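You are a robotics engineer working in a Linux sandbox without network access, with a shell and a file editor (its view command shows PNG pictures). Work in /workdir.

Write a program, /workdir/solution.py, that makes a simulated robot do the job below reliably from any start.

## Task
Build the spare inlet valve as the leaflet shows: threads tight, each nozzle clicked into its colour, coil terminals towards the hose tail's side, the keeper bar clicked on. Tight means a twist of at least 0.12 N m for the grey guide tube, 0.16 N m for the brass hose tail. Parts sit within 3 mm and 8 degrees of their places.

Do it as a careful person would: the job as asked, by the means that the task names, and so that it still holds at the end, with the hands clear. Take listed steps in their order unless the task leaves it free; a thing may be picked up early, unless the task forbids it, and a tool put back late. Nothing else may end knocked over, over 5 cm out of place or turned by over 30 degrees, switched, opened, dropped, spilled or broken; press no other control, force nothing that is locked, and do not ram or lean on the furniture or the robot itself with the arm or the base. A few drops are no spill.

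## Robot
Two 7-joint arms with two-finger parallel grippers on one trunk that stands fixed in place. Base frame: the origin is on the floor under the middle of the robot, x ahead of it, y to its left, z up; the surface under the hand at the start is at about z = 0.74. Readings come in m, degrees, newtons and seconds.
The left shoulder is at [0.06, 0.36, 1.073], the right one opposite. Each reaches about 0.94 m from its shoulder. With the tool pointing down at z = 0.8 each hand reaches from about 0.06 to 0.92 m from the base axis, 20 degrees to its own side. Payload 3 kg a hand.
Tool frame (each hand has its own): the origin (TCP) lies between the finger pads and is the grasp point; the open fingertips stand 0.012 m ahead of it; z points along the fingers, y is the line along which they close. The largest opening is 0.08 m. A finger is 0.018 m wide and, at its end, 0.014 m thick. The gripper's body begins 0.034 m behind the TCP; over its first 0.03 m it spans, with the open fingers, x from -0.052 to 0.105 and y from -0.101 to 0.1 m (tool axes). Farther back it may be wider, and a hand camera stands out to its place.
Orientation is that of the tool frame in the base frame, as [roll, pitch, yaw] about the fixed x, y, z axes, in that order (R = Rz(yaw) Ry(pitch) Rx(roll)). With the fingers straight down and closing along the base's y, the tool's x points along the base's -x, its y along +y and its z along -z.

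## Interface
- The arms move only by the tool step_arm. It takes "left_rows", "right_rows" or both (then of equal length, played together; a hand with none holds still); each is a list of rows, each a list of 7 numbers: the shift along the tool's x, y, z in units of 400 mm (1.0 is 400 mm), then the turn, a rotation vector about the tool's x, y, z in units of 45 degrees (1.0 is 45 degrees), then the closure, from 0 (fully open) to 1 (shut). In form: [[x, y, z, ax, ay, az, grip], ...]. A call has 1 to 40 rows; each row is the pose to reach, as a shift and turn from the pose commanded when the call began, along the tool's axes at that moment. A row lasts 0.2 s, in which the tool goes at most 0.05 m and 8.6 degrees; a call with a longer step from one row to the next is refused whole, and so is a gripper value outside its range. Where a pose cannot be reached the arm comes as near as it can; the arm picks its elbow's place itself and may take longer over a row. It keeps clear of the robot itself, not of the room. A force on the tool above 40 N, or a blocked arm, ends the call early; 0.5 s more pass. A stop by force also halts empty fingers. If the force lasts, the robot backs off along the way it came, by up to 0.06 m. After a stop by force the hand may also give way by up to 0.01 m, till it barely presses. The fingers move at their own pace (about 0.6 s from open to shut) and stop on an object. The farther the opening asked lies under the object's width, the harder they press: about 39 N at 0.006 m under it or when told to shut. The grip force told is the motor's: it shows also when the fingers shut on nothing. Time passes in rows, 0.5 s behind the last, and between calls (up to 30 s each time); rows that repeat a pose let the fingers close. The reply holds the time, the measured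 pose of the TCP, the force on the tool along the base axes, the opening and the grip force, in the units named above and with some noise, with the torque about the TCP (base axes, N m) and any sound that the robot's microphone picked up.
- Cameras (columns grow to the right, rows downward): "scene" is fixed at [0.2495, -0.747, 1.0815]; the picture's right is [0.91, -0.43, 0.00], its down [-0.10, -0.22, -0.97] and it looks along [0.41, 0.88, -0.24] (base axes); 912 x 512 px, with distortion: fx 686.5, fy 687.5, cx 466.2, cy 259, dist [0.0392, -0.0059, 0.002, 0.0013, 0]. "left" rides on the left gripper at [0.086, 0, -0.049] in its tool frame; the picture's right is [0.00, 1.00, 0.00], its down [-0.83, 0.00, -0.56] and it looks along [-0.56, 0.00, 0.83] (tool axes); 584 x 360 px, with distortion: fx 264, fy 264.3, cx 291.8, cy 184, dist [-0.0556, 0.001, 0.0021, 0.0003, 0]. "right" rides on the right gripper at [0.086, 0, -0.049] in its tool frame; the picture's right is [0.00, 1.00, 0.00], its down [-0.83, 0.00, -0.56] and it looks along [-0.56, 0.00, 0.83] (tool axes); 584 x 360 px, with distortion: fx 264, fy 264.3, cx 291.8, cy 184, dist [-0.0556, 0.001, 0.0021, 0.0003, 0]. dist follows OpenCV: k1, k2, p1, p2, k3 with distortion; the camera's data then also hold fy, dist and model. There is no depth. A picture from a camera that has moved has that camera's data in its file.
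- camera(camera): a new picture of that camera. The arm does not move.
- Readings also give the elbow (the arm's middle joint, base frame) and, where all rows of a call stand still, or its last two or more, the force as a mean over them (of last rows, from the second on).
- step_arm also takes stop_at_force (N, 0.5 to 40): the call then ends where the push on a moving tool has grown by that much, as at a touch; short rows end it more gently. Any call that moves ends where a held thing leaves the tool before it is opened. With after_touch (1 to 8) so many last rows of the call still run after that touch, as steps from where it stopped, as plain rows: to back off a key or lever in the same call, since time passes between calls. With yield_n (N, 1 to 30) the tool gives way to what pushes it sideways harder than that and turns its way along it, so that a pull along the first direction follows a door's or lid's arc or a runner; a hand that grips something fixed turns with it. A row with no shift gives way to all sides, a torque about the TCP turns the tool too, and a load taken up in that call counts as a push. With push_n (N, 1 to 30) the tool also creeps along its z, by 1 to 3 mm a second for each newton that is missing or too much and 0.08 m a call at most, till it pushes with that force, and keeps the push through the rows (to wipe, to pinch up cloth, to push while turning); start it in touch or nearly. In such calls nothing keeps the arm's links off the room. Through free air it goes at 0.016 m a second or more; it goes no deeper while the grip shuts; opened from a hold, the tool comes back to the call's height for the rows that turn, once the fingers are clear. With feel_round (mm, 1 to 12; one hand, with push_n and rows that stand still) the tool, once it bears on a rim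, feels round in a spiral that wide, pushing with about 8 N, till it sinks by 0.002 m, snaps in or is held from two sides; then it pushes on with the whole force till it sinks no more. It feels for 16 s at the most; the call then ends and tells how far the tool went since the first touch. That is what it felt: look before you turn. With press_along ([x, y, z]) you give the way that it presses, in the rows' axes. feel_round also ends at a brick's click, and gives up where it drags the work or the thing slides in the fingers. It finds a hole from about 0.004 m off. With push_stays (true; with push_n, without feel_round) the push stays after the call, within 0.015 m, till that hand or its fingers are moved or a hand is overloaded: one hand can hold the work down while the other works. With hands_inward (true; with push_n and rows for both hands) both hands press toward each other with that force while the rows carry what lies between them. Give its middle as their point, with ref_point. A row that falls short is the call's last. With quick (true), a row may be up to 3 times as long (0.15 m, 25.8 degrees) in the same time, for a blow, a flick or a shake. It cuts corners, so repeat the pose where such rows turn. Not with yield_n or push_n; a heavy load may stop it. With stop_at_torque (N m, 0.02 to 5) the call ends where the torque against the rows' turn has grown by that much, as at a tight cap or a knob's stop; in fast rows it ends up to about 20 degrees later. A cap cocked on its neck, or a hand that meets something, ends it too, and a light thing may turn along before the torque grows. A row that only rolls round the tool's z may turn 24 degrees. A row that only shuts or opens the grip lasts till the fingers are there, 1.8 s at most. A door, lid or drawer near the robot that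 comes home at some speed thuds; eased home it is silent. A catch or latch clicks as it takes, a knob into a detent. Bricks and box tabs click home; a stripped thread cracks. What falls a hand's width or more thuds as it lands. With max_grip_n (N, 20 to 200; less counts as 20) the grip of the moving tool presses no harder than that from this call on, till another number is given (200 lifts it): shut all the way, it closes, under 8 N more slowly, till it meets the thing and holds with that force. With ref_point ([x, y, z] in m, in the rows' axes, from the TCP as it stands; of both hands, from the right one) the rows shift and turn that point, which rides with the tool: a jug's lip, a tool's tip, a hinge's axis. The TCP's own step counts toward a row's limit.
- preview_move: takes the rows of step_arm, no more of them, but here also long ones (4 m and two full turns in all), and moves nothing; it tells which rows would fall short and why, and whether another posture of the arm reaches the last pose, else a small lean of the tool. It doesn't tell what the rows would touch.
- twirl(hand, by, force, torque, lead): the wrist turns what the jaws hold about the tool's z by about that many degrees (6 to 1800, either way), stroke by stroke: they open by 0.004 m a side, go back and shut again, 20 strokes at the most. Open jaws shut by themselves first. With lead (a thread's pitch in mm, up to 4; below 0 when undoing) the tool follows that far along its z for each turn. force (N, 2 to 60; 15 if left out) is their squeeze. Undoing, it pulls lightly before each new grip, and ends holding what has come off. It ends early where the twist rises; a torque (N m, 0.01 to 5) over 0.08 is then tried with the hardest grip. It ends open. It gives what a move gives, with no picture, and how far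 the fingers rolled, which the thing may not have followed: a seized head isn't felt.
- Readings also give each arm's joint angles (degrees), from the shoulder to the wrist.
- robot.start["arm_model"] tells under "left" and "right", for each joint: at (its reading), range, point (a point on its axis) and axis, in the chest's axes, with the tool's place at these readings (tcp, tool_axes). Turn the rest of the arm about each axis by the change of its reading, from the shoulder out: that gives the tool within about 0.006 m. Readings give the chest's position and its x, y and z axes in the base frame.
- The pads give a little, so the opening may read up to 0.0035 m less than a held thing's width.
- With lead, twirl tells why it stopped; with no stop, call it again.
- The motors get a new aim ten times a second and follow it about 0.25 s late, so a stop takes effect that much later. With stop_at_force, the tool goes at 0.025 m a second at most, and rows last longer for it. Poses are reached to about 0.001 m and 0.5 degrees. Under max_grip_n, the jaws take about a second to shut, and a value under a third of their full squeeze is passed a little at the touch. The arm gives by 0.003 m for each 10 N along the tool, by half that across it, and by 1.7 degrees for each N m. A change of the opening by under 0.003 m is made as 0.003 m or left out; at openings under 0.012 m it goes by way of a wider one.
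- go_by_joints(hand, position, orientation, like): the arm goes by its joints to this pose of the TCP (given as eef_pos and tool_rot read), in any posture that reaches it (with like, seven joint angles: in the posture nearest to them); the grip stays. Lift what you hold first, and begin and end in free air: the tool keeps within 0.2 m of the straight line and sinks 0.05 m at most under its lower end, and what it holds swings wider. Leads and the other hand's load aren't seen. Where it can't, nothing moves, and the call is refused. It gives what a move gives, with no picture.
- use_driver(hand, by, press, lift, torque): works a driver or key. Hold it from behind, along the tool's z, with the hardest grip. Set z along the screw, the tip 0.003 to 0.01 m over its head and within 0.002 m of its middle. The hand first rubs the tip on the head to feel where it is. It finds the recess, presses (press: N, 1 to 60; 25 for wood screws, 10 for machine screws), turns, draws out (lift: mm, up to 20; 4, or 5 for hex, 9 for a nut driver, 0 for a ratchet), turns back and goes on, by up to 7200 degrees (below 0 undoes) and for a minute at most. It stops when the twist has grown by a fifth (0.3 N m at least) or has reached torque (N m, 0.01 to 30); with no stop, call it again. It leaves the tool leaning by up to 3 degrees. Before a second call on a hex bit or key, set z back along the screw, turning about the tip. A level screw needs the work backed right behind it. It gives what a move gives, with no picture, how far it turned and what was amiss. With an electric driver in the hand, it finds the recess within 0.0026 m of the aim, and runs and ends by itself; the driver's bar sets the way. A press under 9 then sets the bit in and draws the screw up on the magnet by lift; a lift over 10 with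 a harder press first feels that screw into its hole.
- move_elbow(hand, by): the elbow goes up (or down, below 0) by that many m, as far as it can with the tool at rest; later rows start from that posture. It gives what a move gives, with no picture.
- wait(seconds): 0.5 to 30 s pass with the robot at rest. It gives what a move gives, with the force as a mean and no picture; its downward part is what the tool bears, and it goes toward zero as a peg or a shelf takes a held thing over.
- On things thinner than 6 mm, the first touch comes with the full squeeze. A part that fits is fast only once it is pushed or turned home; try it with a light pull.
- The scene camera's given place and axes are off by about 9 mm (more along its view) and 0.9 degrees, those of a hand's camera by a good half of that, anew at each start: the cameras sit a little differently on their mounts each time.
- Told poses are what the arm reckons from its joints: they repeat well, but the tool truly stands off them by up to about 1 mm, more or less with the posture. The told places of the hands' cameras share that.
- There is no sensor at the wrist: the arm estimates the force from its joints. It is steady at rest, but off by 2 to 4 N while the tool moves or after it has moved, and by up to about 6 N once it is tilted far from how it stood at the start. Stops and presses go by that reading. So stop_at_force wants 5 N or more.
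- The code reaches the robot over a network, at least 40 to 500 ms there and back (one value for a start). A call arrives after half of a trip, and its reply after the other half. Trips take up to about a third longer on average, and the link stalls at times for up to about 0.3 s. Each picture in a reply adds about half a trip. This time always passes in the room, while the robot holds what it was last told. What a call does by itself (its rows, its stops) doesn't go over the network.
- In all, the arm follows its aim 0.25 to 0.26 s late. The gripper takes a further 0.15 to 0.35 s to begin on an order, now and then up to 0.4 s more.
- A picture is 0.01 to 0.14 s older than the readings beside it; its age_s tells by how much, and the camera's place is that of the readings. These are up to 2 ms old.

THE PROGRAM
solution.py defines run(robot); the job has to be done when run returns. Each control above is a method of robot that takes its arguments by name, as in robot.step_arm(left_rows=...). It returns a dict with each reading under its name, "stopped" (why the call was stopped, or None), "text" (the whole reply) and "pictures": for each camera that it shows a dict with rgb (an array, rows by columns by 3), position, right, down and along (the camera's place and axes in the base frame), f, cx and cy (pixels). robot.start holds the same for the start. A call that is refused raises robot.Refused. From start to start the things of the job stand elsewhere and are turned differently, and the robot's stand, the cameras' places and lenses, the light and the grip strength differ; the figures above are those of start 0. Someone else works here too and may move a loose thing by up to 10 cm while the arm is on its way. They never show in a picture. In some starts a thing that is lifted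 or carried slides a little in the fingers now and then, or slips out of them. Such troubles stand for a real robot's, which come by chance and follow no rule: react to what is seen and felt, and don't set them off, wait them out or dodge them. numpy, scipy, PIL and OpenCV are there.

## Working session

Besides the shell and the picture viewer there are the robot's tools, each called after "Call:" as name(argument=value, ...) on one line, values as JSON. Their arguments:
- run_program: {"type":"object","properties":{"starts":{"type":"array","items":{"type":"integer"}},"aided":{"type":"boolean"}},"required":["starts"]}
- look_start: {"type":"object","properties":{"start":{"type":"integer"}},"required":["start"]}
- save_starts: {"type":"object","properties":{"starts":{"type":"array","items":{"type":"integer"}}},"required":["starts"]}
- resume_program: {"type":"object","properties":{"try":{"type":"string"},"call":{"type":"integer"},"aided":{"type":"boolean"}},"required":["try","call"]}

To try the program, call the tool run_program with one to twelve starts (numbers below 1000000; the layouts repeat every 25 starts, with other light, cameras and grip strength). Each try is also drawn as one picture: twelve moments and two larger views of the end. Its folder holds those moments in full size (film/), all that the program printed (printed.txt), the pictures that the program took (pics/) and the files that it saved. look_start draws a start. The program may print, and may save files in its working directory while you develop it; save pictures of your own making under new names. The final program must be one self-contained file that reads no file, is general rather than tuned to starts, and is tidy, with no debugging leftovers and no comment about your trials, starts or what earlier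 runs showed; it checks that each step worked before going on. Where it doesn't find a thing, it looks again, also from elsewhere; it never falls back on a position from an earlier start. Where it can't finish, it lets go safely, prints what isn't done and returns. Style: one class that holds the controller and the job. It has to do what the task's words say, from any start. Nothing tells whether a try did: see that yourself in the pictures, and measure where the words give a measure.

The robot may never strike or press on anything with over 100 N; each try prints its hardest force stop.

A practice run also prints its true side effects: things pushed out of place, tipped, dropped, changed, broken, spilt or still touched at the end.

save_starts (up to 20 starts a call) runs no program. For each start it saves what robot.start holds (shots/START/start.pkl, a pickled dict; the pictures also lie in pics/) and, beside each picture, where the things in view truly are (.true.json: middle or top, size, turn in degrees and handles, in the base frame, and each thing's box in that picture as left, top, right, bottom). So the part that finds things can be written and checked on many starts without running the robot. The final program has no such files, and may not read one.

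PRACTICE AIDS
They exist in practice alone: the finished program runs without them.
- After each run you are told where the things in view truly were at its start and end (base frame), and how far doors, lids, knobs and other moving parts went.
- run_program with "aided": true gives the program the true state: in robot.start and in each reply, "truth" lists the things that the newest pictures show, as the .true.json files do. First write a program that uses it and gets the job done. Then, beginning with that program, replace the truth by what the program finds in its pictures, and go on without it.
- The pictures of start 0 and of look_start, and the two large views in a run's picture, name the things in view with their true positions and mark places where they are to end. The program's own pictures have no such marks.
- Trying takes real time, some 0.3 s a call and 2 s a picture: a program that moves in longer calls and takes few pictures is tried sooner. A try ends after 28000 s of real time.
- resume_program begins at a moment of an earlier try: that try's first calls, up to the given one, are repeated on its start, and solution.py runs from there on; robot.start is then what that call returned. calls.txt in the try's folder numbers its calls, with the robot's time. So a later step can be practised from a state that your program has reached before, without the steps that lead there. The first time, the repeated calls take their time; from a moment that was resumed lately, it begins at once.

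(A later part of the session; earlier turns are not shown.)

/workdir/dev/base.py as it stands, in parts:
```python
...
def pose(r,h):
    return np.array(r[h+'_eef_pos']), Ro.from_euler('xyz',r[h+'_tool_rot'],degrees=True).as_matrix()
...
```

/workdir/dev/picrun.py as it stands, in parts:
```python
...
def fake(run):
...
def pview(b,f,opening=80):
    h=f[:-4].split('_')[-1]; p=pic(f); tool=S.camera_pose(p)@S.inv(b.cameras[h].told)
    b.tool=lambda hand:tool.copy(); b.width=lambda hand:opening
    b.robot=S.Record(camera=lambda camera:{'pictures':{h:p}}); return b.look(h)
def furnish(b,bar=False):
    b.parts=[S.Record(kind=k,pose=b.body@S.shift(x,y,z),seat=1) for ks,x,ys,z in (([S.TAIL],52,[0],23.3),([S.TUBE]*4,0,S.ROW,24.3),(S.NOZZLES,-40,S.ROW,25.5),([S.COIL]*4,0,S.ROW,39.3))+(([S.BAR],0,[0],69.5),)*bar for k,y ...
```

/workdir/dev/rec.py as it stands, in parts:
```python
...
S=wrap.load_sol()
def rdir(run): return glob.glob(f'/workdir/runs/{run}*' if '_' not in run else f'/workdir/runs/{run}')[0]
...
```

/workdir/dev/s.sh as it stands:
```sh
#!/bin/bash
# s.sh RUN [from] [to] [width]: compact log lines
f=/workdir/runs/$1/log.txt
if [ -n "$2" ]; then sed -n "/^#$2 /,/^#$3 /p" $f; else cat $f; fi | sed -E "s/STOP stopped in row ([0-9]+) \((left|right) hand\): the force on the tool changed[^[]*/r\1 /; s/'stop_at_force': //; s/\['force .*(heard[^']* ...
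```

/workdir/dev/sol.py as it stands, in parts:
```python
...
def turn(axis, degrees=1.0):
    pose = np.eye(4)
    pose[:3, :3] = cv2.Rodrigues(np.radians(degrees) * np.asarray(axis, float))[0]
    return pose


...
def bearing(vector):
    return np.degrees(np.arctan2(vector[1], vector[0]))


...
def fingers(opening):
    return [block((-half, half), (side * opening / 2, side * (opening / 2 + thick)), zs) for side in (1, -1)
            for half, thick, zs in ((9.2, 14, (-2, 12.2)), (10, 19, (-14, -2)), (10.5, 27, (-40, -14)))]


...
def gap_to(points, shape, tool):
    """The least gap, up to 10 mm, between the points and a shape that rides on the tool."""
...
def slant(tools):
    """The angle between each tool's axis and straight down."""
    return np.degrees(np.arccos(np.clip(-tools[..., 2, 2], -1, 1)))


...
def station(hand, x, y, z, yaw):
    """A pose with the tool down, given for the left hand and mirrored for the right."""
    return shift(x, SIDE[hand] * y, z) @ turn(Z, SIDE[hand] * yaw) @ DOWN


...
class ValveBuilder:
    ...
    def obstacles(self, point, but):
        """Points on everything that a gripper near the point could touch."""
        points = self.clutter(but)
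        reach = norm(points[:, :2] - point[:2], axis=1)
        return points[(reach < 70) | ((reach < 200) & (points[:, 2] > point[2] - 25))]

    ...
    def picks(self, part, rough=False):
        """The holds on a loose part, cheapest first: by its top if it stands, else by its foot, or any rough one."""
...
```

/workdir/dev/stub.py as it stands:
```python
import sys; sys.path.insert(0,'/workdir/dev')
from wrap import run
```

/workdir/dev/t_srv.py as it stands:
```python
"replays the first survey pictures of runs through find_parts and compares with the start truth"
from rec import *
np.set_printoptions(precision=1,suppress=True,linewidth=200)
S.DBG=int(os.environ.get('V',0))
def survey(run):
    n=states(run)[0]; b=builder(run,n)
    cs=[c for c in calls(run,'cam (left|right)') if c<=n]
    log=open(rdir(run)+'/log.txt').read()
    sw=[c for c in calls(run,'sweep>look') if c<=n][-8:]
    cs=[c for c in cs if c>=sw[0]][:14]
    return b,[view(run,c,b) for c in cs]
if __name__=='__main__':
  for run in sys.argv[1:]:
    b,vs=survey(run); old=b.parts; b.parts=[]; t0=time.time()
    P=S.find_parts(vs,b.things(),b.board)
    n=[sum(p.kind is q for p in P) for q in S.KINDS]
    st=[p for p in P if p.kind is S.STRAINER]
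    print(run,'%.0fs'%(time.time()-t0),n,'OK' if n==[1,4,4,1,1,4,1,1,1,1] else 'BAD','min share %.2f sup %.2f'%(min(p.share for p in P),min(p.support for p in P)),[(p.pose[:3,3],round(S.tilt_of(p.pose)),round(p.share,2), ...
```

View /workdir/tmp/a.png

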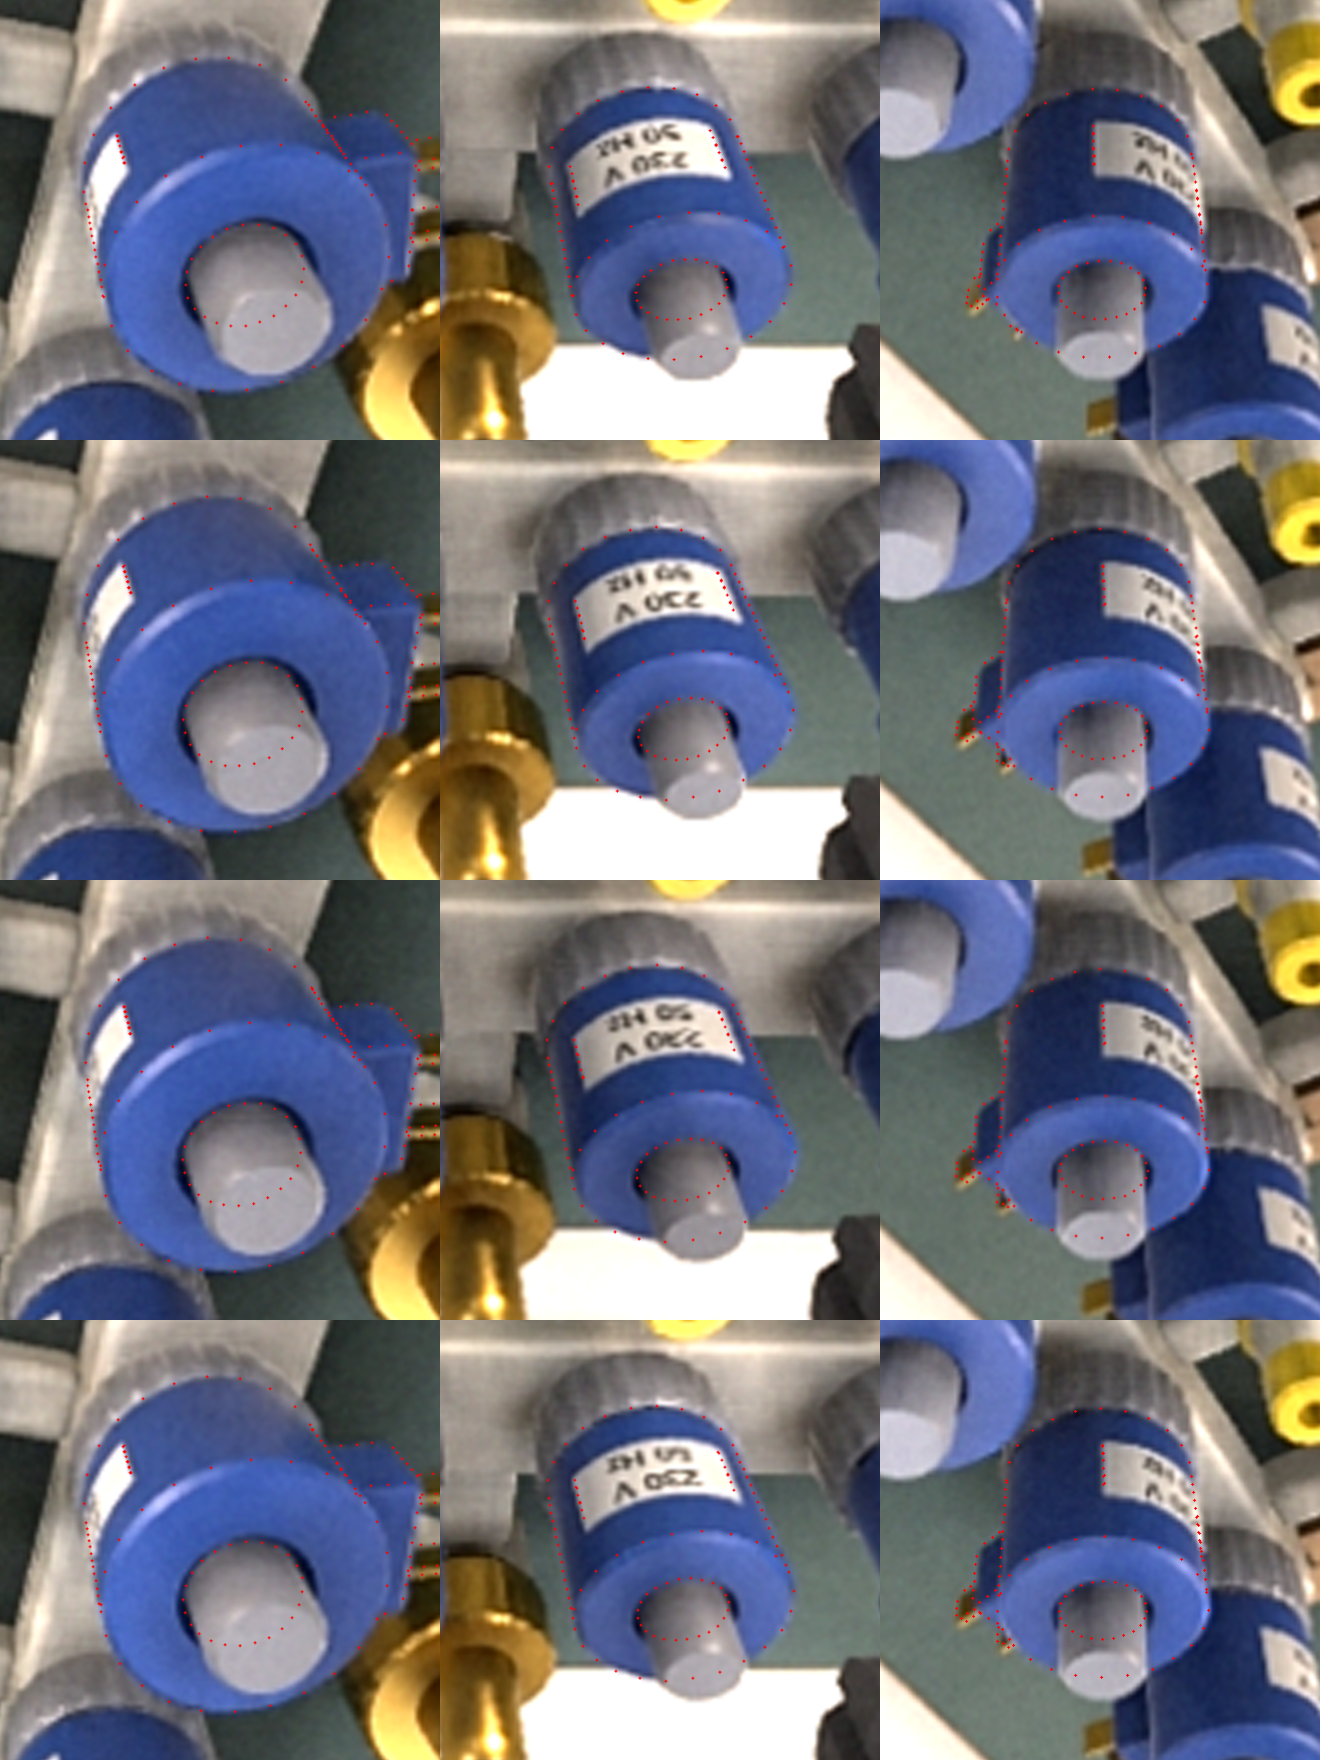

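```bash
cd /workdir/dev; cat > t_x.py <<'EOF'
from picrun import *
run='028_start23'; b=fake(run); furnish(b)
v=pview(b,rdir(run)+'/pics/675_left.png'); b.aim={'left':v.tool,'right':S.station('right',480,470,960,0)}
p=b.parts[-3]; nom=p.pose.copy()
for yaw in (20,15,8,-8,-15):
    p.pose=nom@S.turn(S.Z,yaw)
    H=b.picks(p); print(yaw,len(H))
    for h in H[:4]:
        pts=b.obstacles(nom[:3,3],p)
        print('   ',h.hand,round(h.cost,1),'az',round(S.bearing(h.grasp[:3,1])),'lean',S.slant(h.grasp).round(),'z',h.grasp[2,3].round(1),'slack',h.slack,'gap at goal',round(S.gap_to(pts,S.fingers(h.width)+S.HAND,nom@h.grasp),1),round(S.gap_to(pts,S.fingers(h.width+8)+S.HAND,nom@h.grasp),1))
EOF
python t_x.py
```

```text
20 142
    left 1.2 az 105 lean 0.0 z 30.2 slack 10 gap at goal 3.2 0.0
    left 1.2 az 120 lean 0.0 z 30.2 slack 10 gap at goal 3.9 3.5
    left 2.1 az 120 lean 5.0 z 30.2 slack 10 gap at goal 3.1 2.7
    left 2.3 az -60 lean 0.0 z 30.2 slack 10 gap at goal 3.9 3.5
15 130
    left 1.1 az 120 lean 0.0 z 30.2 slack 10 gap at goal 3.9 3.5
    left 2.0 az 120 lean 5.0 z 30.2 slack 10 gap at goal 3.1 2.7
    left 2.3 az 120 lean 5.0 z 30.2 slack 10 gap at goal 3.1 2.7
    left 2.4 az -60 lean 0.0 z 30.2 slack 10 gap at goal 3.9 3.5
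8 123
    left 0.9 az 120 lean 0.0 z 30.2 slack 10 gap at goal 3.9 3.5
    left 1.9 az 120 lean 5.0 z 30.2 slack 10 gap at goal 3.1 2.7
    left 2.1 az 120 lean 5.0 z 30.2 slack 10 gap at goal 3.1 2.7
    left 2.4 az -60 lean 0.0 z 30.2 slack 10 gap at goal 3.9 3.5
-8 126
    left 1.4 az 60 lean 0.0 z 30.2 slack 10 gap at goal 3.9 3.5
    left 2.4 az 60 lean 5.0 z 30.2 slack 10 gap at goal 3.1 2.7
    left 2.5 az 60 lean 5.0 z 30.2 slack 10 gap at goal 3.1 2.7
    right 3.3 az -120 lean 0.0 z 30.2 slack 10 gap at goal 3.9 3.5
-15 128
    left 1.5 az 60 lean 0.0 z 30.2 slack 10 gap at goal 3.9 3.5
    left 2.5 az 60 lean 5.0 z 30.2 slack 10 gap at goal 3.1 2.7
    left 2.5 az 60 lean 5.0 z 30.2 slack 10 gap at goal 3.1 2.7
    right 3.3 az -120 lean 0.0 z 30.2 slack 10 gap at goal 3.9 3.5
```

```bash
cd /workdir; grep -c "reseat>" runs/0{17,18,19,2}*/log.txt | grep -v ":0"; for f in $(grep -l "reseat>" runs/02[4-7]*/log.txt); do echo $f; grep -E "^coil|reseat>|^=== advance coil" $f | sed -E "s/([a-z_]+>)+([a-z_]+>[a-z_]+)/\2/" | cut -c1-150 | tail -22; done | head -80
```

```text
runs/018_start9/log.txt:4
runs/024_start37/log.txt:2
runs/025_start32/log.txt:2
runs/027_start59/log.txt:4
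runs/027_start80/log.txt:2
runs/024_start37/log.txt
=== advance coil state627 real 2220 cpu 212
=== advance coil state637 real 2266 cpu 217
=== advance coil state647 real 2310 cpu 221
=== advance coil state657 real 2353 cpu 225
coil [-0.15  0.09  1.03  0.2  -0.75  1.4 ] 0.74 0.57 [0.0, 0.38, 0.39]
coil [ 0.23  0.22  0.6   1.19 -0.54 -0.85] 0.76 0.55 [0.0, 0.44, 0.3]
coil [-0.15 -0.22  0.63 -0.36 -0.87 -6.74] 0.76 0.6 [0.0, 0.41, 0.0]
coil [-0.2   0.03  0.73 -0.42 -1.6   0.59] 0.79 0.51 [0.0, 0.4, 0.0]
=== advance coil state673 real 2399 cpu 232
#674 t1706 travel>follow R[8] 708.2,-65.1,861.5 F0,-1,-2 Tz-0.03 w42.8/0
#678 t1712 reseat>feel R[1] 708.8,-65.8,821.7 F0,-4,-1 Tz-0.13 w32.7/38 {'stop_at_force': 12}
coil [ 0.08  0.36  0.95  0.46 -0.77  1.37] 0.75 0.57 [0.0, 0.4, 0.39]
coil [ 0.28  0.12  0.61  0.93 -0.5  -0.81] 0.76 0.53 [0.0, 0.45, 0.34]
coil [-0.19 -0.06  0.95  0.2  -0.93  1.25] 0.76 0.58 [0.0, 0.42, 0.0]
coil [-0.23 -0.03  0.94 -0.73 -1.49  0.85] 0.79 0.56 [0.0, 0.37, 0.0]
runs/025_start32/log.txt
=== advance coil state544 real 1988 cpu 144
=== advance coil state556 real 2044 cpu 148
=== advance coil state580 real 2099 cpu 166
=== advance coil state591 real 2149 cpu 169
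=== advance coil state603 real 2204 cpu 172
coil [ 0.26 -0.09  0.76  0.28 -0.44  0.2 ] 0.73 0.58 [0.0, 0.35, 0.35]
coil [ 0.3   0.29  0.79  0.16 -0.78 -2.35] 0.73 0.58 [0.0, 0.43, 0.28]
coil [ 0.35 -0.32  0.73 -0.39 -0.67 -6.92] 0.76 0.59 [0.0, 0.37, 0.0]
coil [ 0.17 -0.49  0.88 -1.16 -0.68 -3.92] 0.73 0.53 [0.38, 0.36, 0.0]
=== advance coil state619 real 2252 cpu 179
#620 t1591 travel>follow R[8] 707.3,33.6,860.1 F0,1,1 Tz-0.04 w42.7/0
#624 t1597 reseat>feel R[1] 708.5,32.8,820.8 F2,-2,1 Tz0.01 w32.6/38 {'stop_at_force': 12}
coil [ 0.47 -0.07  0.39  0.22 -0.35  0.23] 0.7 0.57 [0.0, 0.35, 0.33]
coil [ 0.52  0.28  0.55  0.12 -0.9  -2.35] 0.74 0.57 [0.0, 0.39, 0.0]
coil [ 0.17 -0.2   0.82  0.21 -1.37  1.26] 0.75 0.56 [0.0, 0.37, 0.0]
coil [ 0.28 -0.1   0.82 -0.62 -0.78 -1.85] 0.73 0.56 [0.37, 0.37, 0.0]
runs/027_start59/log.txt
=== advance coil state509 real 1918 cpu 131
=== advance coil state522 real 1980 cpu 136
=== advance coil state532 real 2031 cpu 141
=== advance coil state542 real 2082 cpu 146
coil [-0.43  0.22  0.64  0.85 -1.05  0.05] 0.7 0.43 [0.0, 0.33, 0.35]
coil [ 0.2  -0.1   0.46 -0.32 -1.11 -6.64] 0.73 0.37 [0.0, 0.37, 0.26]
coil [-0.34 -0.01  0.58 -0.94 -0.98  0.94] 0.73 0.41 [0.0, 0.36, 0.0]
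coil [-0.73 -0.06  1.08 -0.63 -0.42 -4.46] 0.72 0.38 [0.0, 0.3, 0.0]
=== advance coil state558 real 2146 cpu 152
#559 t1366 travel>follow R[7] 707.7,-13.8,861.3 F-1,2,-2 Tz-0.02 w42.5/0
#563 t1372 reseat>feel R[1] 709.0,-13.7,821.1 F-5,4,1 Tz-0.12 w32.8/36 {'stop_at_force': 12}
#566 t1377 travel>follow R[7] 708.3,-117.2,861.5 F-3,2,-1 Tz-0.18 w43.7/0
#570 t1383 reseat>feel R[1] 709.1,-118.1,821.8 F-1,2,-0 Tz-0.06 w32.8/37 {'stop_at_force': 12}
coil [-0.48  0.17  0.49  0.82 -1.13  0.38] 0.7 0.43 [0.0, 0.34, 0.34]
coil [ 0.33  0.26  0.28  0.41 -1.26  1.17] 0.75 0.41 [0.0, 0.29, 0.0]
coil [-0.04  0.18  0.38 -0.27 -1.23  1.44] 0.74 0.41 [0.0, 0.31, 0.0]
coil [-0.19  0.24  0.31 -0.12 -0.22  0.36] 0.77 0.41 [0.0, 0.29, 0.0]
runs/027_start80/log.txt
=== advance coil state576 real 2218 cpu 218
=== advance coil state588 real 2273 cpu 223
=== advance coil state599 real 2325 cpu 228
=== advance coil state609 real 2367 cpu 233
coil [-0.08  0.14  0.12  0.17 -0.95  4.01] 0.74 0.56 [0.0, 0.43, 0.34]
coil [ 0.3   0.21  0.26 -0.41 -0.9  -0.24] 0.79 0.55 [0.0, 0.36, 0.0]
coil [ 0.65  0.02  0.09  0.28 -0.82 -1.24] 0.77 0.53 [0.0, 0.45, 0.32]
coil [ 0.29 -0.18  0.49 -0.17 -0.39 -0.83] 0.73 0.53 [0.39, 0.37, 0.0]
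=== advance coil state625 real 2418 cpu 242
#627 t1582 travel>follow L[19] 755.8,88.0,861.0 F1,1,-1 Tz-0.06 w43.6/0
#631 t1587 reseat>feel L[1] 757.6,88.3,821.2 F1,-1,1 Tz0.18 w32.8/34 {'stop_at_force': 12}
coil [ 0.22  0.63  0.73  0.79 -0.82 -0.06] 0.73 0.52 [0.0, 0.33, 0.0]
coil [-0.07  0.3   0.71 -0.84 -0.93 -0.66] 0.77 0.54 [0.0, 0.43, 0.0]
coil [ 0.33 -0.01  0.68 -0.27 -0.99 -1.05] 0.75 0.54 [0.0, 0.36, 0.0]
coil [-0.05 -0.15  0.76 -0.69 -0.29 -1.98] 0.73 0.54 [0.0, 0.37, 0.4]
```

```bash
cd /workdir; cp dev/stub.py solution.py; cat dev/wrap.py | head -90
```

```text
"dev wrapper: logs calls, records replies, pickles states. cfg.json: {state: path, stop: n transfers, until: step index}"
import sys, os, json, pickle, time, builtins, traceback, io, shutil
sys.path.insert(0,'/workdir/dev')
import numpy as np, cv2
cv2.setNumThreads(1)
np.set_printoptions(precision=2,suppress=True,linewidth=200)
def load_sol(path='/workdir/dev/sol.py'):
    import types
    S=types.ModuleType('sol'); sys.modules['sol']=S
    exec(compile(open(path).read(),path,'exec'),S.__dict__); return S
def consts(S):
    c={k.name:k for k in S.KINDS}; c.update({'s'+k.name:k.shape for k in S.KINDS}); c.update(BODY=S.BODY,LEAFLET=S.LEAFLET); return c
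def dump(S,obj,path):
    ids={id(v):k for k,v in consts(S).items()}
    with open(path,'wb') as f:
        p=pickle.Pickler(f); p.persistent_id=lambda o: ids.get(id(o)); p.dump(obj)
def undump(S,path):
    u=pickle.Unpickler(open(path,'rb')); u.persistent_load=consts(S).__getitem__; return u.load()
SK=('robot','advance','survey','mishap','make_room')
class Halt(BaseException): pass
SKIP=('stops so far','stopped in','left_','right_','chest','t:','left joints','right joints')
class Proxy:
    def __init__(s,robot,n,log):
        s.robot,s.start,s.n,s.log,s.Refused=robot,robot.start,n,log,robot.Refused; s.truth=robot.start.get('truth'); s.t=0
        os.makedirs('rec',exist_ok=True); pickle.dump(dict(robot.start),open('rec/start.pkl','wb'))
    def __getattr__(s,name):
        def call(**kw):
            who='>'.join([f.name for f in traceback.extract_stack() if f.filename.endswith('sol.py') and f.name not in('play','build','advance','run','<listcomp>')][-3:])
            try: r=getattr(s.robot,name)(**kw)
            except Exception as e:
                s.log(f'REFUSED {name} {who} {e}'); raise
            s.n+=1; s.truth=r.get('truth') or s.truth; s.t=r.get('t',s.t)
            pickle.dump((name,kw,dict(r)),open(f'rec/{s.n}.pkl','wb'))
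            if name=='camera': s.log(f'#{s.n} {who} cam {kw["camera"]}'); return r
            hs=[h for h in('left','right') if h+'_rows' in kw or kw.get('hand')==h]
            o={k:v for k,v in kw.items() if not k.endswith('_rows') and k not in('hand','press_along')}
            f=lambda v,m=1,d=1:','.join(f'{x*m:.{d}f}' for x in v)
            t=f'#{s.n} t{r["t"]:.0f} {who}'+''.join(f' {h[0].upper()}[{len(kw.get(h+"_rows",[]))}] {f(r[h+"_eef_pos"],1000)} F{f(r[h+"_contact_force"],1,0)} Tz{r[h+"_torque"][2]:.2f} w{r[h+"_gripper_width"]*1000:.1f}/{r[h+"_finger_force"]:.0f}' for h in hs)
            ex=[l for l in r['text'].split('\n') if l and not l.startswith(SKIP)]
            s.log(t+(f' {o}' if o else '')+(f' STOP {r["stopped"]}' if r['stopped'] else '')+(f' {ex}' if ex else ''))
            return r
        return call
def run(robot):
    cfg=json.load(open('/workdir/dev/cfg.json'))
    open('sol.py','w').write(''.join(open(f'/workdir/dev/p{k}.py').read() for k in (1,2,3)))
    S=load_sol(os.path.abspath('sol.py')); S.DBG=1
    fh=open('log.txt','w')
    def log(*a):
        builtins.print(*[round(float(x),2) if isinstance(x,(float,np.floating)) else x for x in a],file=fh,flush=True)
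    S.print=log
    st=undump(S,cfg['state']) if cfg.get('state') and robot.start['t']>0 else None
    px=Proxy(robot,st['n'] if st else 0,log)
    if st:
        b=S.ValveBuilder.__new__(S.ValveBuilder); vars(b).update(st['vars']); b.robot=px; b.mishaps=cfg.get('had',0)
        if cfg.get('patch'): exec(cfg['patch'],dict(S=S,b=b,np=np))
    else: b=S.ValveBuilder(px)
    b.pulls=any(os.getcwd().endswith(f'start{k}') for k in cfg.get('pulls',[])); b.clicked=False
    adv=b.advance; count=[0]; t0=time.time()
    def advance(*a,**k):
        dump(S,dict(n=px.n,vars={k:v for k,v in vars(b).items() if k not in SK}),f'rec/state{px.n}.pkl')
        if count[0]>=cfg.get('stop',999) or a[0][0].kind.name==cfg.get('until'): raise Halt
        count[0]+=1; log(f'=== advance {a[0][0].kind.name} state{px.n} real {time.time()-t0:.0f} cpu {time.process_time():.0f}')
        return adv(*a,**k)
    b.advance=advance; nm=[0]; mr=b.make_room
    def make_room():
        dump(S,dict(n=px.n,vars={k:v for k,v in vars(b).items() if k not in SK}),f'rec/state{px.n}.pkl'); log(f'=== room state{px.n}'); mr()
    b.make_room=make_room
    def mishap():
        nm[0]+=1; dump(S,dict(n=px.n,vars={k:v for k,v in vars(b).items() if k not in SK}),f'rec/state{px.n}.pkl'); log(f'MISHAP at {px.n}', '' if sys.exc_info()[0] is RuntimeError else traceback.format_exc().replace('\n',' ')[-300:])
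        if nm[0]>=cfg.get('mishaps',5): raise Halt
    b.mishap=mishap
    if cfg.get('order') and not st:
        sv=b.survey
        def survey(): sv(); b.steps=[b.steps[k] for k in cfg['order']]
        b.survey=survey
    try:
        if cfg.get('probe'): exec(open(cfg['probe']).read(),dict(S=S,b=b,np=np,log=log,print=log,px=px))
        else: b.build()
    except Halt: log('halt')
    except Exception: log(traceback.format_exc()); print(traceback.format_exc()[-300:])
    log('end',px.n,px.t,time.time()-t0); import resource; print('mishaps',nm[0],'done',sum(s.done for q in b.steps for s in q),'real',round(time.time()-t0),'MB',resource.getrusage(0).ru_maxrss//1024)
```

Call:
run_program(starts=[23,48,43,38,39])

```text
start 23: the program ran to its end; ended at 2045 s after 751 calls; force stops 0; side effects: none; picture: runs/029_start23/film.png
truly, at the start (base frame, m): diaphragm plunger middle [0.707, 0.221, 0.764], turned 33.0 degrees; blue solenoid coil middle [0.599, -0.155, 0.766], turned -98.0 degrees; diaphragm plunger middle [0.458, -0.068, 0.747], turned -109.0 degrees; blue solenoid coil middle [0.577, -0.078, 0.766], turned -159.0 degrees; diaphragm plunger middle [0.756, 0.17, 0.764], turned 75.0 degrees; blue solenoid coil middle [0.475, -0.195, 0.758], turned 98.0 degrees; diaphragm plunger middle [0.673, 0.279, 0.764], turned -50.0 degrees; blue solenoid coil middle [0.795, -0.006, 0.758], turned 93.0 degrees; orange inlet strainer middle [0.468, 0.119, 0.749], turned -85.0 degrees; grey guide tube middle [0.538, 0.295, 0.779], turned -90.0 degrees; red flow nozzle middle [0.677, -0.266, 0.747], turned 39.0 degrees; grey guide tube middle [0.598, 0.295, 0.779], turned -90.0 degrees; yellow flow nozzle middle [0.494, -0.273, 0.747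], turned 118.0 degrees; grey guide tube middle [0.642, 0.352, 0.764], turned 11.0 degrees; green flow nozzle middle [0.571, -0.276, 0.747], turned -172.0 degrees; grey guide tube middle [0.785, 0.408, 0.753], turned -161.0 degrees
truly, at the end (base frame, m): blue solenoid coil middle [0.664, 0.086, 0.805], turned -90.0 degrees; blue solenoid coil middle [0.664, 0.138, 0.805], turned -91.0 degrees; blue solenoid coil middle [0.665, -0.018, 0.805], turned -91.0 degrees; grey guide tube middle [0.658, 0.086, 0.803], turned -45.0 degrees; red flow nozzle middle [0.618, 0.138, 0.787], turned -19.0 degrees; grey guide tube middle [0.658, 0.138, 0.803], turned -90.0 degrees; yellow flow nozzle middle [0.618, 0.086, 0.786], turned 4.0 degrees; green flow nozzle middle [0.618, 0.034, 0.787], turned 0.0 degrees; grey guide tube middle [0.658, -0.018, 0.803], turned 55.0 degrees; blue flow nozzle middle [0.618, -0.018, 0.786], turned 175.0 degrees; brass hose tail middle [0.71, 0.06, 0.794], turned -23.0 degrees; black keeper bar middle [0.658, 0.06, 0.825], turned -90.0 degrees
mishaps 2 done 19 real 2849 MB 216

start 48: the program ran to its end; ended at 1809 s after 648 calls; force stops 0; side effects: none; picture: runs/029_start48/film.png
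truly, at the start (base frame, m): diaphragm plunger middle [0.707, 0.221, 0.764], turned 33.0 degrees; blue solenoid coil middle [0.599, -0.155, 0.766], turned -98.0 degrees; diaphragm plunger middle [0.458, -0.068, 0.747], turned -109.0 degrees; blue solenoid coil middle [0.577, -0.078, 0.766], turned -159.0 degrees; diaphragm plunger middle [0.756, 0.17, 0.764], turned 75.0 degrees; blue solenoid coil middle [0.475, -0.195, 0.758], turned 98.0 degrees; diaphragm plunger middle [0.673, 0.279, 0.764], turned -50.0 degrees; blue solenoid coil middle [0.795, -0.006, 0.758], turned 93.0 degrees; orange inlet strainer middle [0.468, 0.119, 0.749], turned -85.0 degrees; grey guide tube middle [0.538, 0.295, 0.779], turned -90.0 degrees; red flow nozzle middle [0.677, -0.266, 0.747], turned 39.0 degrees; grey guide tube middle [0.598, 0.295, 0.779], turned -90.0 degrees; yellow flow nozzle middle [0.494, -0.273, 0.747], turned 118.0 degrees; grey guide tube middle [0.642, 0.352, 0.764], turned 11.0 degrees; green flow nozzle middle [0.571, -0.276, 0.747], turned -172.0 degrees; grey guide tube middle [0.785, 0.408, 0.753], turned -161.0 degrees
truly, at the end (base frame, m): blue solenoid coil middle [0.665, 0.087, 0.805], turned -87.0 degrees; blue solenoid coil middle [0.665, 0.035, 0.805], turned -87.0 degrees; blue solenoid coil middle [0.665, 0.139, 0.805], turned -90.0 degrees; blue solenoid coil middle [0.665, -0.017, 0.805], turned -91.0 degrees; grey guide tube middle [0.658, 0.086, 0.803], turned -120.0 degrees; red flow nozzle middle [0.618, 0.138, 0.787], turned 16.0 degrees; grey guide tube middle [0.658, 0.138, 0.803], turned -90.0 degrees; yellow flow nozzle middle [0.618, 0.086, 0.786], turned 16.0 degrees; grey guide tube middle [0.658, 0.034, 0.803], turned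 25.0 degrees; green flow nozzle middle [0.618, 0.034, 0.786], turned -1.0 degrees; grey guide tube middle [0.658, -0.018, 0.803], turned 59.0 degrees; blue flow nozzle middle [0.618, -0.018, 0.786], turned 58.0 degrees; brass hose tail middle [0.71, 0.06, 0.794], turned -24.0 degrees; black keeper bar middle [0.658, 0.06, 0.825], turned -90.0 degrees
mishaps 0 done 19 real 2630 MB 219

start 43: the program ran to its end; ended at 1735 s after 712 calls; force stops 0; side effects: none; picture: runs/029_start43/film.png
truly, at the start (base frame, m): diaphragm plunger middle [0.558, 0.249, 0.764], turned 8.0 degrees; blue solenoid coil middle [0.583, -0.082, 0.766], turned -19.0 degrees; diaphragm plunger middle [0.518, 0.098, 0.747], turned 74.0 degrees; blue solenoid coil middle [0.796, -0.129, 0.766], turned 94.0 degrees; diaphragm plunger middle [0.846, 0.31, 0.747], turned -102.0 degrees; blue solenoid coil middle [0.842, 0.111, 0.754], turned -89.0 degrees; diaphragm plunger middle [0.811, 0.177, 0.764], turned -105.0 degrees; blue solenoid coil middle [0.637, -0.094, 0.766], turned -3.0 degrees; orange inlet strainer middle [0.773, 0.307, 0.765], turned 63.0 degrees; grey guide tube middle [0.556, 0.31, 0.764], turned 157.0 degrees; red flow nozzle middle [0.715, -0.215, 0.747], turned -34.0 degrees; grey guide tube middle [0.639, 0.377, 0.764], turned 118.0 degrees; yellow flow nozzle middle [0.668, -0.243, 0.747], turned -71.0 degrees; grey guide tube middle [0.708, 0.345, 0.779], turned -90.0 degrees; green flow nozzle middle [0.708, -0.243, 0.747], turned -15.0 degrees; grey guide tube middle [0.852, 0.386, 0.753], turned -25.0 degrees
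truly, at the end (base frame, m): blue solenoid coil middle [0.715, 0.187, 0.805], turned -89.0 degrees; blue solenoid coil middle [0.715, 0.084, 0.805], turned -91.0 degrees; blue solenoid coil middle [0.715, 0.032, 0.805], turned -89.0 degrees; blue solenoid coil middle [0.715, 0.135, 0.805], turned -89.0 degrees; grey guide tube middle [0.708, 0.187, 0.803], turned 104.0 degrees; red flow nozzle middle [0.668, 0.188, 0.787], turned 90.0 degrees; grey guide tube middle [0.708, 0.083, 0.803], turned 19.0 degrees; yellow flow nozzle middle [0.668, 0.136, 0.787], turned -17.0 degrees; grey guide tube middle [0.708, 0.135, 0.803], turned -45.0 degrees; green flow nozzle middle [0.668, 0.084, 0.787], turned 105.0 degrees; grey guide tube middle [0.708, 0.031, 0.803], turned -158.0 degrees; blue flow nozzle middle [0.668, 0.032, 0.787], turned 17.0 degrees; brass hose tail middle [0.76, 0.109, 0.794], turned 73.0 degrees; black keeper bar middle [0.708, 0.109, 0.825], turned -90.0 degrees
mishaps 3 done 19 real 2631 MB 220

start 38: the program ran to its end; ended at 1645 s after 656 calls; force stops 0; side effects: none; picture: runs/029_start38/film.png
truly, at the start (base frame, m): diaphragm plunger middle [0.505, -0.059, 0.747], turned -84.0 degrees; blue solenoid coil middle [0.564, -0.271, 0.766], turned -122.0 degrees; diaphragm plunger middle [0.7, 0.087, 0.764], turned 131.0 degrees; blue solenoid coil middle [0.691, -0.257, 0.766], turned 10.0 degrees; diaphragm plunger middle [0.837, 0.045, 0.747], turned 104.0 degrees; blue solenoid coil middle [0.753, -0.309, 0.766], turned -176.0 degrees; diaphragm plunger middle [0.753, 0.095, 0.764], turned 44.0 degrees; blue solenoid coil middle [0.77, -0.255, 0.766], turned -90.0 degrees; orange inlet strainer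 middle [0.823, 0.139, 0.754], turned 81.0 degrees; grey guide tube middle [0.846, 0.005, 0.753], turned -9.0 degrees; red flow nozzle middle [0.85, -0.401, 0.747], turned 50.0 degrees; grey guide tube middle [0.648, 0.145, 0.779], turned -90.0 degrees; yellow flow nozzle middle [0.797, -0.351, 0.758], turned -160.0 degrees; grey guide tube middle [0.707, 0.189, 0.764], turned 125.0 degrees; green flow nozzle middle [0.515, -0.353, 0.747], turned -139.0 degrees; grey guide tube middle [0.768, 0.145, 0.779], turned -90.0 degrees
truly, at the end (base frame, m): blue solenoid coil middle [0.715, -0.116, 0.805], turned -92.0 degrees; blue solenoid coil middle [0.714, -0.167, 0.805], turned -90.0 degrees; blue solenoid coil middle [0.714, -0.012, 0.805], turned -91.0 degrees; blue solenoid coil middle [0.714, -0.064, 0.805], turned -90.0 degrees; grey guide tube middle [0.708, -0.168, 0.803], turned 177.0 degrees; red flow nozzle middle [0.668, -0.012, 0.786], turned 57.0 degrees; grey guide tube middle [0.708, -0.012, 0.803], turned -45.0 degrees; yellow flow nozzle middle [0.668, -0.064, 0.786], turned -12.0 degrees; grey guide tube middle [0.708, -0.116, 0.803], turned 30.0 degrees; green flow nozzle middle [0.668, -0.116, 0.787], turned 106.0 degrees; grey guide tube middle [0.708, -0.064, 0.803], turned -90.0 degrees; blue flow nozzle middle [0.667, -0.168, 0.787], turned 77.0 degrees; brass hose tail middle [0.76, -0.09, 0.794], turned -8.0 degrees; black keeper bar middle [0.708, -0.09, 0.825], turned -90.0 degrees
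mishaps 1 done 19 real 2480 MB 271

start 39: the program ran to its end; ended at 1558 s after 689 calls; force stops 0; side effects: none; picture: runs/029_start39/film.png
truly, at the start (base frame, m): diaphragm plunger middle [0.466, -0.118, 0.747], turned 96.0 degrees; blue solenoid coil middle [0.594, -0.236, 0.766], turned -114.0 degrees; diaphragm plunger middle [0.538, 0.12, 0.764], turned 179.0 degrees; blue solenoid coil middle [0.676, -0.201, 0.766], turned -51.0 degrees; diaphragm plunger middle [0.497, -0.009, 0.764], turned 26.0 degrees; blue solenoid coil middle [0.765, -0.273, 0.766], turned -94.0 degrees; diaphragm plunger middle [0.76, 0.04, 0.764], turned -163.0 degrees; blue solenoid coil middle [0.758, -0.202, 0.766], turned -61.0 degrees; orange inlet strainer middle [0.566, 0.081, 0.765], turned 127.0 degrees; grey guide tube middle [0.535, 0.173, 0.764], turned 26.0 degrees; red flow nozzle middle [0.617, -0.344, 0.758], turned 158.0 degrees; grey guide tube middle [0.595, 0.209, 0.764], turned -144.0 degrees; yellow flow nozzle middle [0.643, -0.387, 0.747], turned -113.0 degrees; grey guide tube middle [0.658, 0.195, 0.779], turned -90.0 degrees; green flow nozzle middle [0.681, -0.398, 0.747], turned -95.0 degrees; grey guide tube middle [0.634, 0.309, 0.753], turned -151.0 degrees
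truly, at the end (base frame, m): blue solenoid coil middle [0.664, 0.039, 0.805], turned -92.0 degrees; blue solenoid coil middle [0.664, -0.117, 0.805], turned -88.0 degrees; blue solenoid coil middle [0.665, -0.065, 0.805], turned -89.0 degrees; blue solenoid coil middle [0.664, -0.014, 0.805], turned -89.0 degrees; grey guide tube middle [0.658, -0.118, 0.803], turned -29.0 degrees; red flow nozzle middle [0.618, 0.038, 0.787], turned -31.0 degrees; grey guide tube middle [0.658, -0.014, 0.803], turned 41.0 degrees; yellow flow nozzle middle [0.618, -0.014, 0.786], turned 0.0 degrees; grey guide tube middle [0.658, 0.038, 0.803], turned -150.0 degrees; green flow nozzle middle [0.618, -0.066, 0.787], turned 0.0 degrees; grey guide tube middle [0.658, -0.066, 0.803], turned 103.0 degrees; blue flow nozzle middle [0.618, -0.118, 0.787], turned -2.0 degrees; brass hose tail middle [0.71, -0.04, 0.794], turned 179.0 degrees; black keeper bar middle [0.658, -0.04, 0.825], turned -90.0 degrees
mishaps 4 done 19 real 2374 MB 221
```

```bash
cd /workdir; for r in 23 48 43 38 39; do echo "== $r"; grep -E "^Mishap|^coil|reseat>|The valve|Not done|^route coil" runs/029_start$r/log.txt | sed -E "s/([a-z_]+>)+([a-z_]+>[a-z_]+)/\2/" | cut -c1-140; done
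```

```text
== 23
route coil [809.63   0.91 756.42] 89.29 14.5 left rough  
Mishap: the guide tube is not where it was.
Mishap: the blue nozzle did not go into its seat.
route coil [ 487.7  -194.63  748.53] 28.67 3.58 left   seat
route coil [575.07 -72.27 751.03] 0.0 1.64 left   seat
route coil [ 592.22 -154.15  750.93] 0.0 1.59 left   seat
route coil [ 524.96 -130.85  767.95] 91.06 10.05 right  handover 
route coil [531.32 229.97 780.02] 180.0 7.53 left  handover 
route coil [ 532.49 -120.25  750.97] 0.0 2.07 right   seat
coil [ 0.72 -0.73  0.07 -0.83 -0.18 -0.16] 0.72 0.43 [0.39, 0.3, 0.0]
coil [ 0.16  0.4  -0.07  0.38 -1.03 -1.04] 0.73 0.47 [0.0, 0.39, 0.32]
coil [ 0.42 -0.2  -0.19 -0.19 -1.11 -0.4 ] 0.78 0.48 [0.0, 0.38, 0.0]
coil [ 0.23 -0.14 -0.17  0.51 -0.92  1.19] 0.76 0.47 [0.0, 0.33, 0.0]
The valve is built.
== 48
route coil [781.42   0.05 757.47] 91.27 15.0 left  handover 
route coil [ 487.85 -194.12  748.91] 29.52 3.56 left   seat
route coil [ 591.94 -153.59  751.39] 0.0 1.66 left   seat
route coil [575.   -71.4  751.38] 0.0 1.61 left   seat
route coil [ 532.29 -120.77  751.35] 0.0 2.15 left   seat
coil [ 0.49  0.37  0.05  0.36 -0.68  0.77] 0.68 0.49 [0.0, 0.3, 0.0]
coil [ 1.27  0.29 -0.3  -0.18 -1.28  1.94] 0.72 0.42 [0.0, 0.38, 0.0]
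coil [ 1.15 -0.01 -0.25 -0.99 -1.01  1.66] 0.74 0.43 [0.0, 0.29, 0.32]
coil [ 0.68  0.22 -0.1  -0.43 -0.56 -0.58] 0.69 0.44 [0.0, 0.3, 0.39]
The valve is built.
== 43
route coil [828.29 104.88 756.42] 90.29 14.92 left rough  
Mishap: the guide tube is not where it was.
Mishap: the green nozzle slipped in the right hand.
Mishap: the red nozzle slipped in the right hand.
route coil [581.2  -88.28 750.89] 0.0 1.35 left   seat
route coil [ 637.2  -101.38  750.96] 0.0 2.26 left   seat
route coil [ 802.96 -128.63  750.89] 0.0 2.92 right   seat
route coil [572.42 -30.69 768.2 ] 91.31 8.71 right  handover 
route coil [592.7  -79.01 750.95] 0.0 2.26 left   seat
coil [ 1.01 -0.07  0.17  0.09 -1.35  1.07] 0.7 0.53 [0.0, 0.4, 0.0]
coil [ 0.44  0.09  0.37 -0.82 -1.03 -0.71] 0.78 0.51 [0.0, 0.41, 0.0]
coil [ 0.47  0.    0.38  0.02 -0.36  1.21] 0.74 0.5 [0.0, 0.26, 0.39]
coil [ 0.67 -0.71  0.33 -0.6  -1.04  1.6 ] 0.77 0.52 [0.0, 0.41, 0.0]
The valve is built.
== 38
route coil [ 752.59 -301.09  750.74] 0.0 0.41 right   seat
route coil [ 762.65 -254.28  750.71] 0.0 1.93 right   seat
route coil [ 691.56 -262.38  750.77] 0.0 1.87 right   seat
Mishap: the coil slipped in the right hand.
route coil [ 557.59 -266.37  750.73] 0.0 1.73 right   seat
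route coil [ 730.17 -237.39  750.71] 0.0 1.66 right   seat
coil [ 0.13  0.13  0.32  0.22 -1.15 -1.13] 0.73 0.58 [0.0, 0.4, 0.39]
coil [ 0.28 -0.09  0.27 -0.04 -1.11 -0.41] 0.74 0.59 [0.0, 0.4, 0.0]
coil [ 0.62  0.05  0.32  0.37 -1.4  -1.21] 0.78 0.52 [0.0, 0.4, 0.0]
coil [ 0.16 -0.2   0.31 -0.83 -1.31  0.87] 0.74 0.56 [0.41, 0.31, 0.0]
The valve is built.
== 39
Mishap: the left camera did not find the valve body.
Mishap: the left camera did not find the valve body.
Mishap: the left camera did not find the valve body.
Mishap: the plunger is not where it was.
route coil [ 588.01 -234.6   750.79] 0.0 0.27 right   seat
route coil [ 752.05 -206.9   750.77] 0.0 1.6 right   seat
route coil [ 758.03 -274.93  750.8 ] 0.0 1.6 right   seat
route coil [ 671.21 -206.81  750.81] 0.0 1.64 right   seat
coil [ 0.08  0.67  0.18  0.33 -1.11 -1.59] 0.7 0.39 [0.0, 0.32, 0.38]
coil [ 0.02 -0.02  0.25 -0.34 -1.12  0.16] 0.73 0.42 [0.0, 0.33, 0.0]
coil [ 0.68 -0.14  0.31 -0.78 -1.08  0.55] 0.76 0.46 [0.0, 0.3, 0.0]
coil [-0.27 -0.64  0.28 -1.78  0.04  0.4 ] 0.73 0.41 [0.0, 0.26, 0.0]
The valve is built.
```

```bash
cd /workdir; dev/s.sh 029_start39 | grep -v '^#' | head -24; cat dev/t_cal2.py; cat > solution.py <<'EOF'
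def run(robot):
    r=robot.start
    print(r['stopped']); print({k:v for k,v in r.items() if k.startswith('left') or k=='t'})
    robot.camera(camera='left')
    r=robot.wait(seconds=1); print({k:v for k,v in r.items() if k.startswith('left') or k=='t'})
EOF
```

```text
[1431, 1431]
leaflet 43.34
body right [658.81 -41.82 750.68] 0.47
body left [659.37 -41.94 752.86] 0.23
Mishap: the left camera did not find the valve body.
MISHAP at 26 
[1205, 1205]
leaflet 49.19
body right [658.86 -41.88 750.67] 0.46
body left [659.14 -41.68 752.41] 0.23
Mishap: the left camera did not find the valve body.
MISHAP at 54 
[1257, 1257]
leaflet 47.59
body right [658.99 -41.92 750.56] 0.47
body left [658.57 -41.73 751.95] 0.23
Mishap: the left camera did not find the valve body.
MISHAP at 82 
[1332, 1332]
leaflet 56.21
body right [658.96 -41.67 750.74] 0.46
body left [657.99 -40.3  750.81] 0.55
[0.74 0.9  0.82 0.8 ] [0. 0. 0. 0.]
64 6.21 [658. 195. 765.] ('guide tube', '0.99 0.39')
from t_srv import *
S.DBG=1; S.print=lambda *a: print(*a,end=' ')
for run in sys.argv[1:]:
    st=states(run); b=builder(run,st[0]); good=builder(run,st[1])
    for c in b.cameras.values(): c.mount[:]=c.told
    cs=calls(run,'cam (left|right)')[:14]
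    vs=[view(run,c,b) for c in cs]; t0=time.time()
    B=S.calibrate_on_mat(vs[:8],S.rough_board(vs[:8],751)); print(run,S.offset(good.board,B)[[0,1,5]],'%.0fs'%(time.time()-t0),end=' ')
    for h in S.SIDE:
        c=b.cameras[h]; d=S.offset(good.cameras[h].mount,c.mount)
        Bb,s=S.calibrate_on_body([v for v in vs if v.hand==h][-4:],B); print('|',d[:3],'%.1f'%S.norm(d[3:]),'> %.1f %.1f %.2f'%(S.norm(S.offset(good.cameras[h].mount,c.mount)),S.norm(S.offset(good.board,Bb)),s),end='')
    print(flush=True)
```

Call:
resume_program(try="028_start23", call=622)

```text
start 23: the program ran to its end; ended at 1707 s after 2 calls; force stops 0; side effects: valve coil3 is still touched; picture: runs/030_start23/film.png
truly, at the start (base frame, m): diaphragm plunger middle [0.707, 0.221, 0.764], turned 33.0 degrees; blue solenoid coil middle [0.599, -0.155, 0.766], turned -98.0 degrees; diaphragm plunger middle [0.458, -0.068, 0.747], turned -109.0 degrees; blue solenoid coil middle [0.577, -0.078, 0.766], turned -159.0 degrees; diaphragm plunger middle [0.756, 0.17, 0.764], turned 75.0 degrees; blue solenoid coil middle [0.475, -0.195, 0.758], turned 98.0 degrees; diaphragm plunger middle [0.673, 0.279, 0.764], turned -50.0 degrees; blue solenoid coil middle [0.795, -0.006, 0.758], turned 93.0 degrees; orange inlet strainer middle [0.468, 0.119, 0.749], turned -85.0 degrees; grey guide tube middle [0.538, 0.295, 0.779], turned -90.0 degrees; red flow nozzle middle [0.677, -0.266, 0.747], turned 39.0 degrees; grey guide tube middle [0.598, 0.295, 0.779], turned -90.0 degrees; yellow flow nozzle middle [0.494, -0.273, 0.747], turned 118.0 degrees; grey guide tube middle [0.642, 0.352, 0.764], turned 11.0 degrees; green flow nozzle middle [0.571, -0.276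, 0.747], turned -172.0 degrees; grey guide tube middle [0.785, 0.408, 0.753], turned -161.0 degrees
truly, at the end (base frame, m): blue solenoid coil middle [0.664, 0.034, 0.805], turned -90.0 degrees; blue solenoid coil middle [0.663, -0.017, 0.805], turned -89.0 degrees; blue solenoid coil middle [0.665, 0.139, 0.805], turned -90.0 degrees; blue solenoid coil middle [0.664, 0.088, 0.805], turned -75.0 degrees; grey guide tube middle [0.658, 0.138, 0.803], turned -90.0 degrees; red flow nozzle middle [0.618, 0.139, 0.786], turned 14.0 degrees; grey guide tube middle [0.658, 0.086, 0.803], turned -135.0 degrees; yellow flow nozzle middle [0.618, 0.087, 0.786], turned -17.0 degrees; grey guide tube middle [0.657, -0.018, 0.803], turned 23.0 degrees; green flow nozzle middle [0.618, 0.035, 0.786], turned -2.0 degrees; grey guide tube middle [0.658, 0.034, 0.803], turned 53.0 degrees; blue flow nozzle middle [0.617, -0.017, 0.786], turned 47.0 degrees; brass hose tail middle [0.71, 0.06, 0.794], turned -21.0 degrees; black keeper bar middle [0.543, 0.06, 0.763], turned -90.0 degrees; inlet valve body middle [0.666, 0.06, 0.769], turned -90.0 degrees; inlet valve work board middle [0.628, 0.06, 0.751], turned -90.0 degrees
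None
{'t': 1704.5, 'left_eef_pos': [0.657, 0.0862, 0.8209], 'left_tool_rot': [179.8, 0.1, -149.6], 'left_contact_force': [-1.0, 0.1, 2.1], 'left_torque': [0.24, 0.13, 0.4], 'left_gripper_width': 0.0319, 'left_finger_force': 36.6, 'left_joint angles': [21.5, 38.2, 3.4, 102.0, -3.5, 40.0, 57.3], 'left_elbow': [0.2999, 0.2601, 1.27], "left joints allow a turn about the tool's z of": [300.0, -90.0]}
{'t': 1706.9, 'left_eef_pos': [0.657, 0.0861, 0.8209], 'left_tool_rot': [179.8, 0.1, -149.6], 'left_contact_force': [-1.2, 0.2, 2.2], 'left_mean force': [-1.15, 0.29, 2.4], 'left_torque': [0.24, 0.12, 0.38], 'left_gripper_width': 0.0319, 'left_finger_force': 35.7, 'left_joint angles': [21.5, 38.2, 3.4, 102.0, -3.5, 39.9, 57.3], 'left_elbow': [0.2999, 0.2601, 1.27]}
```

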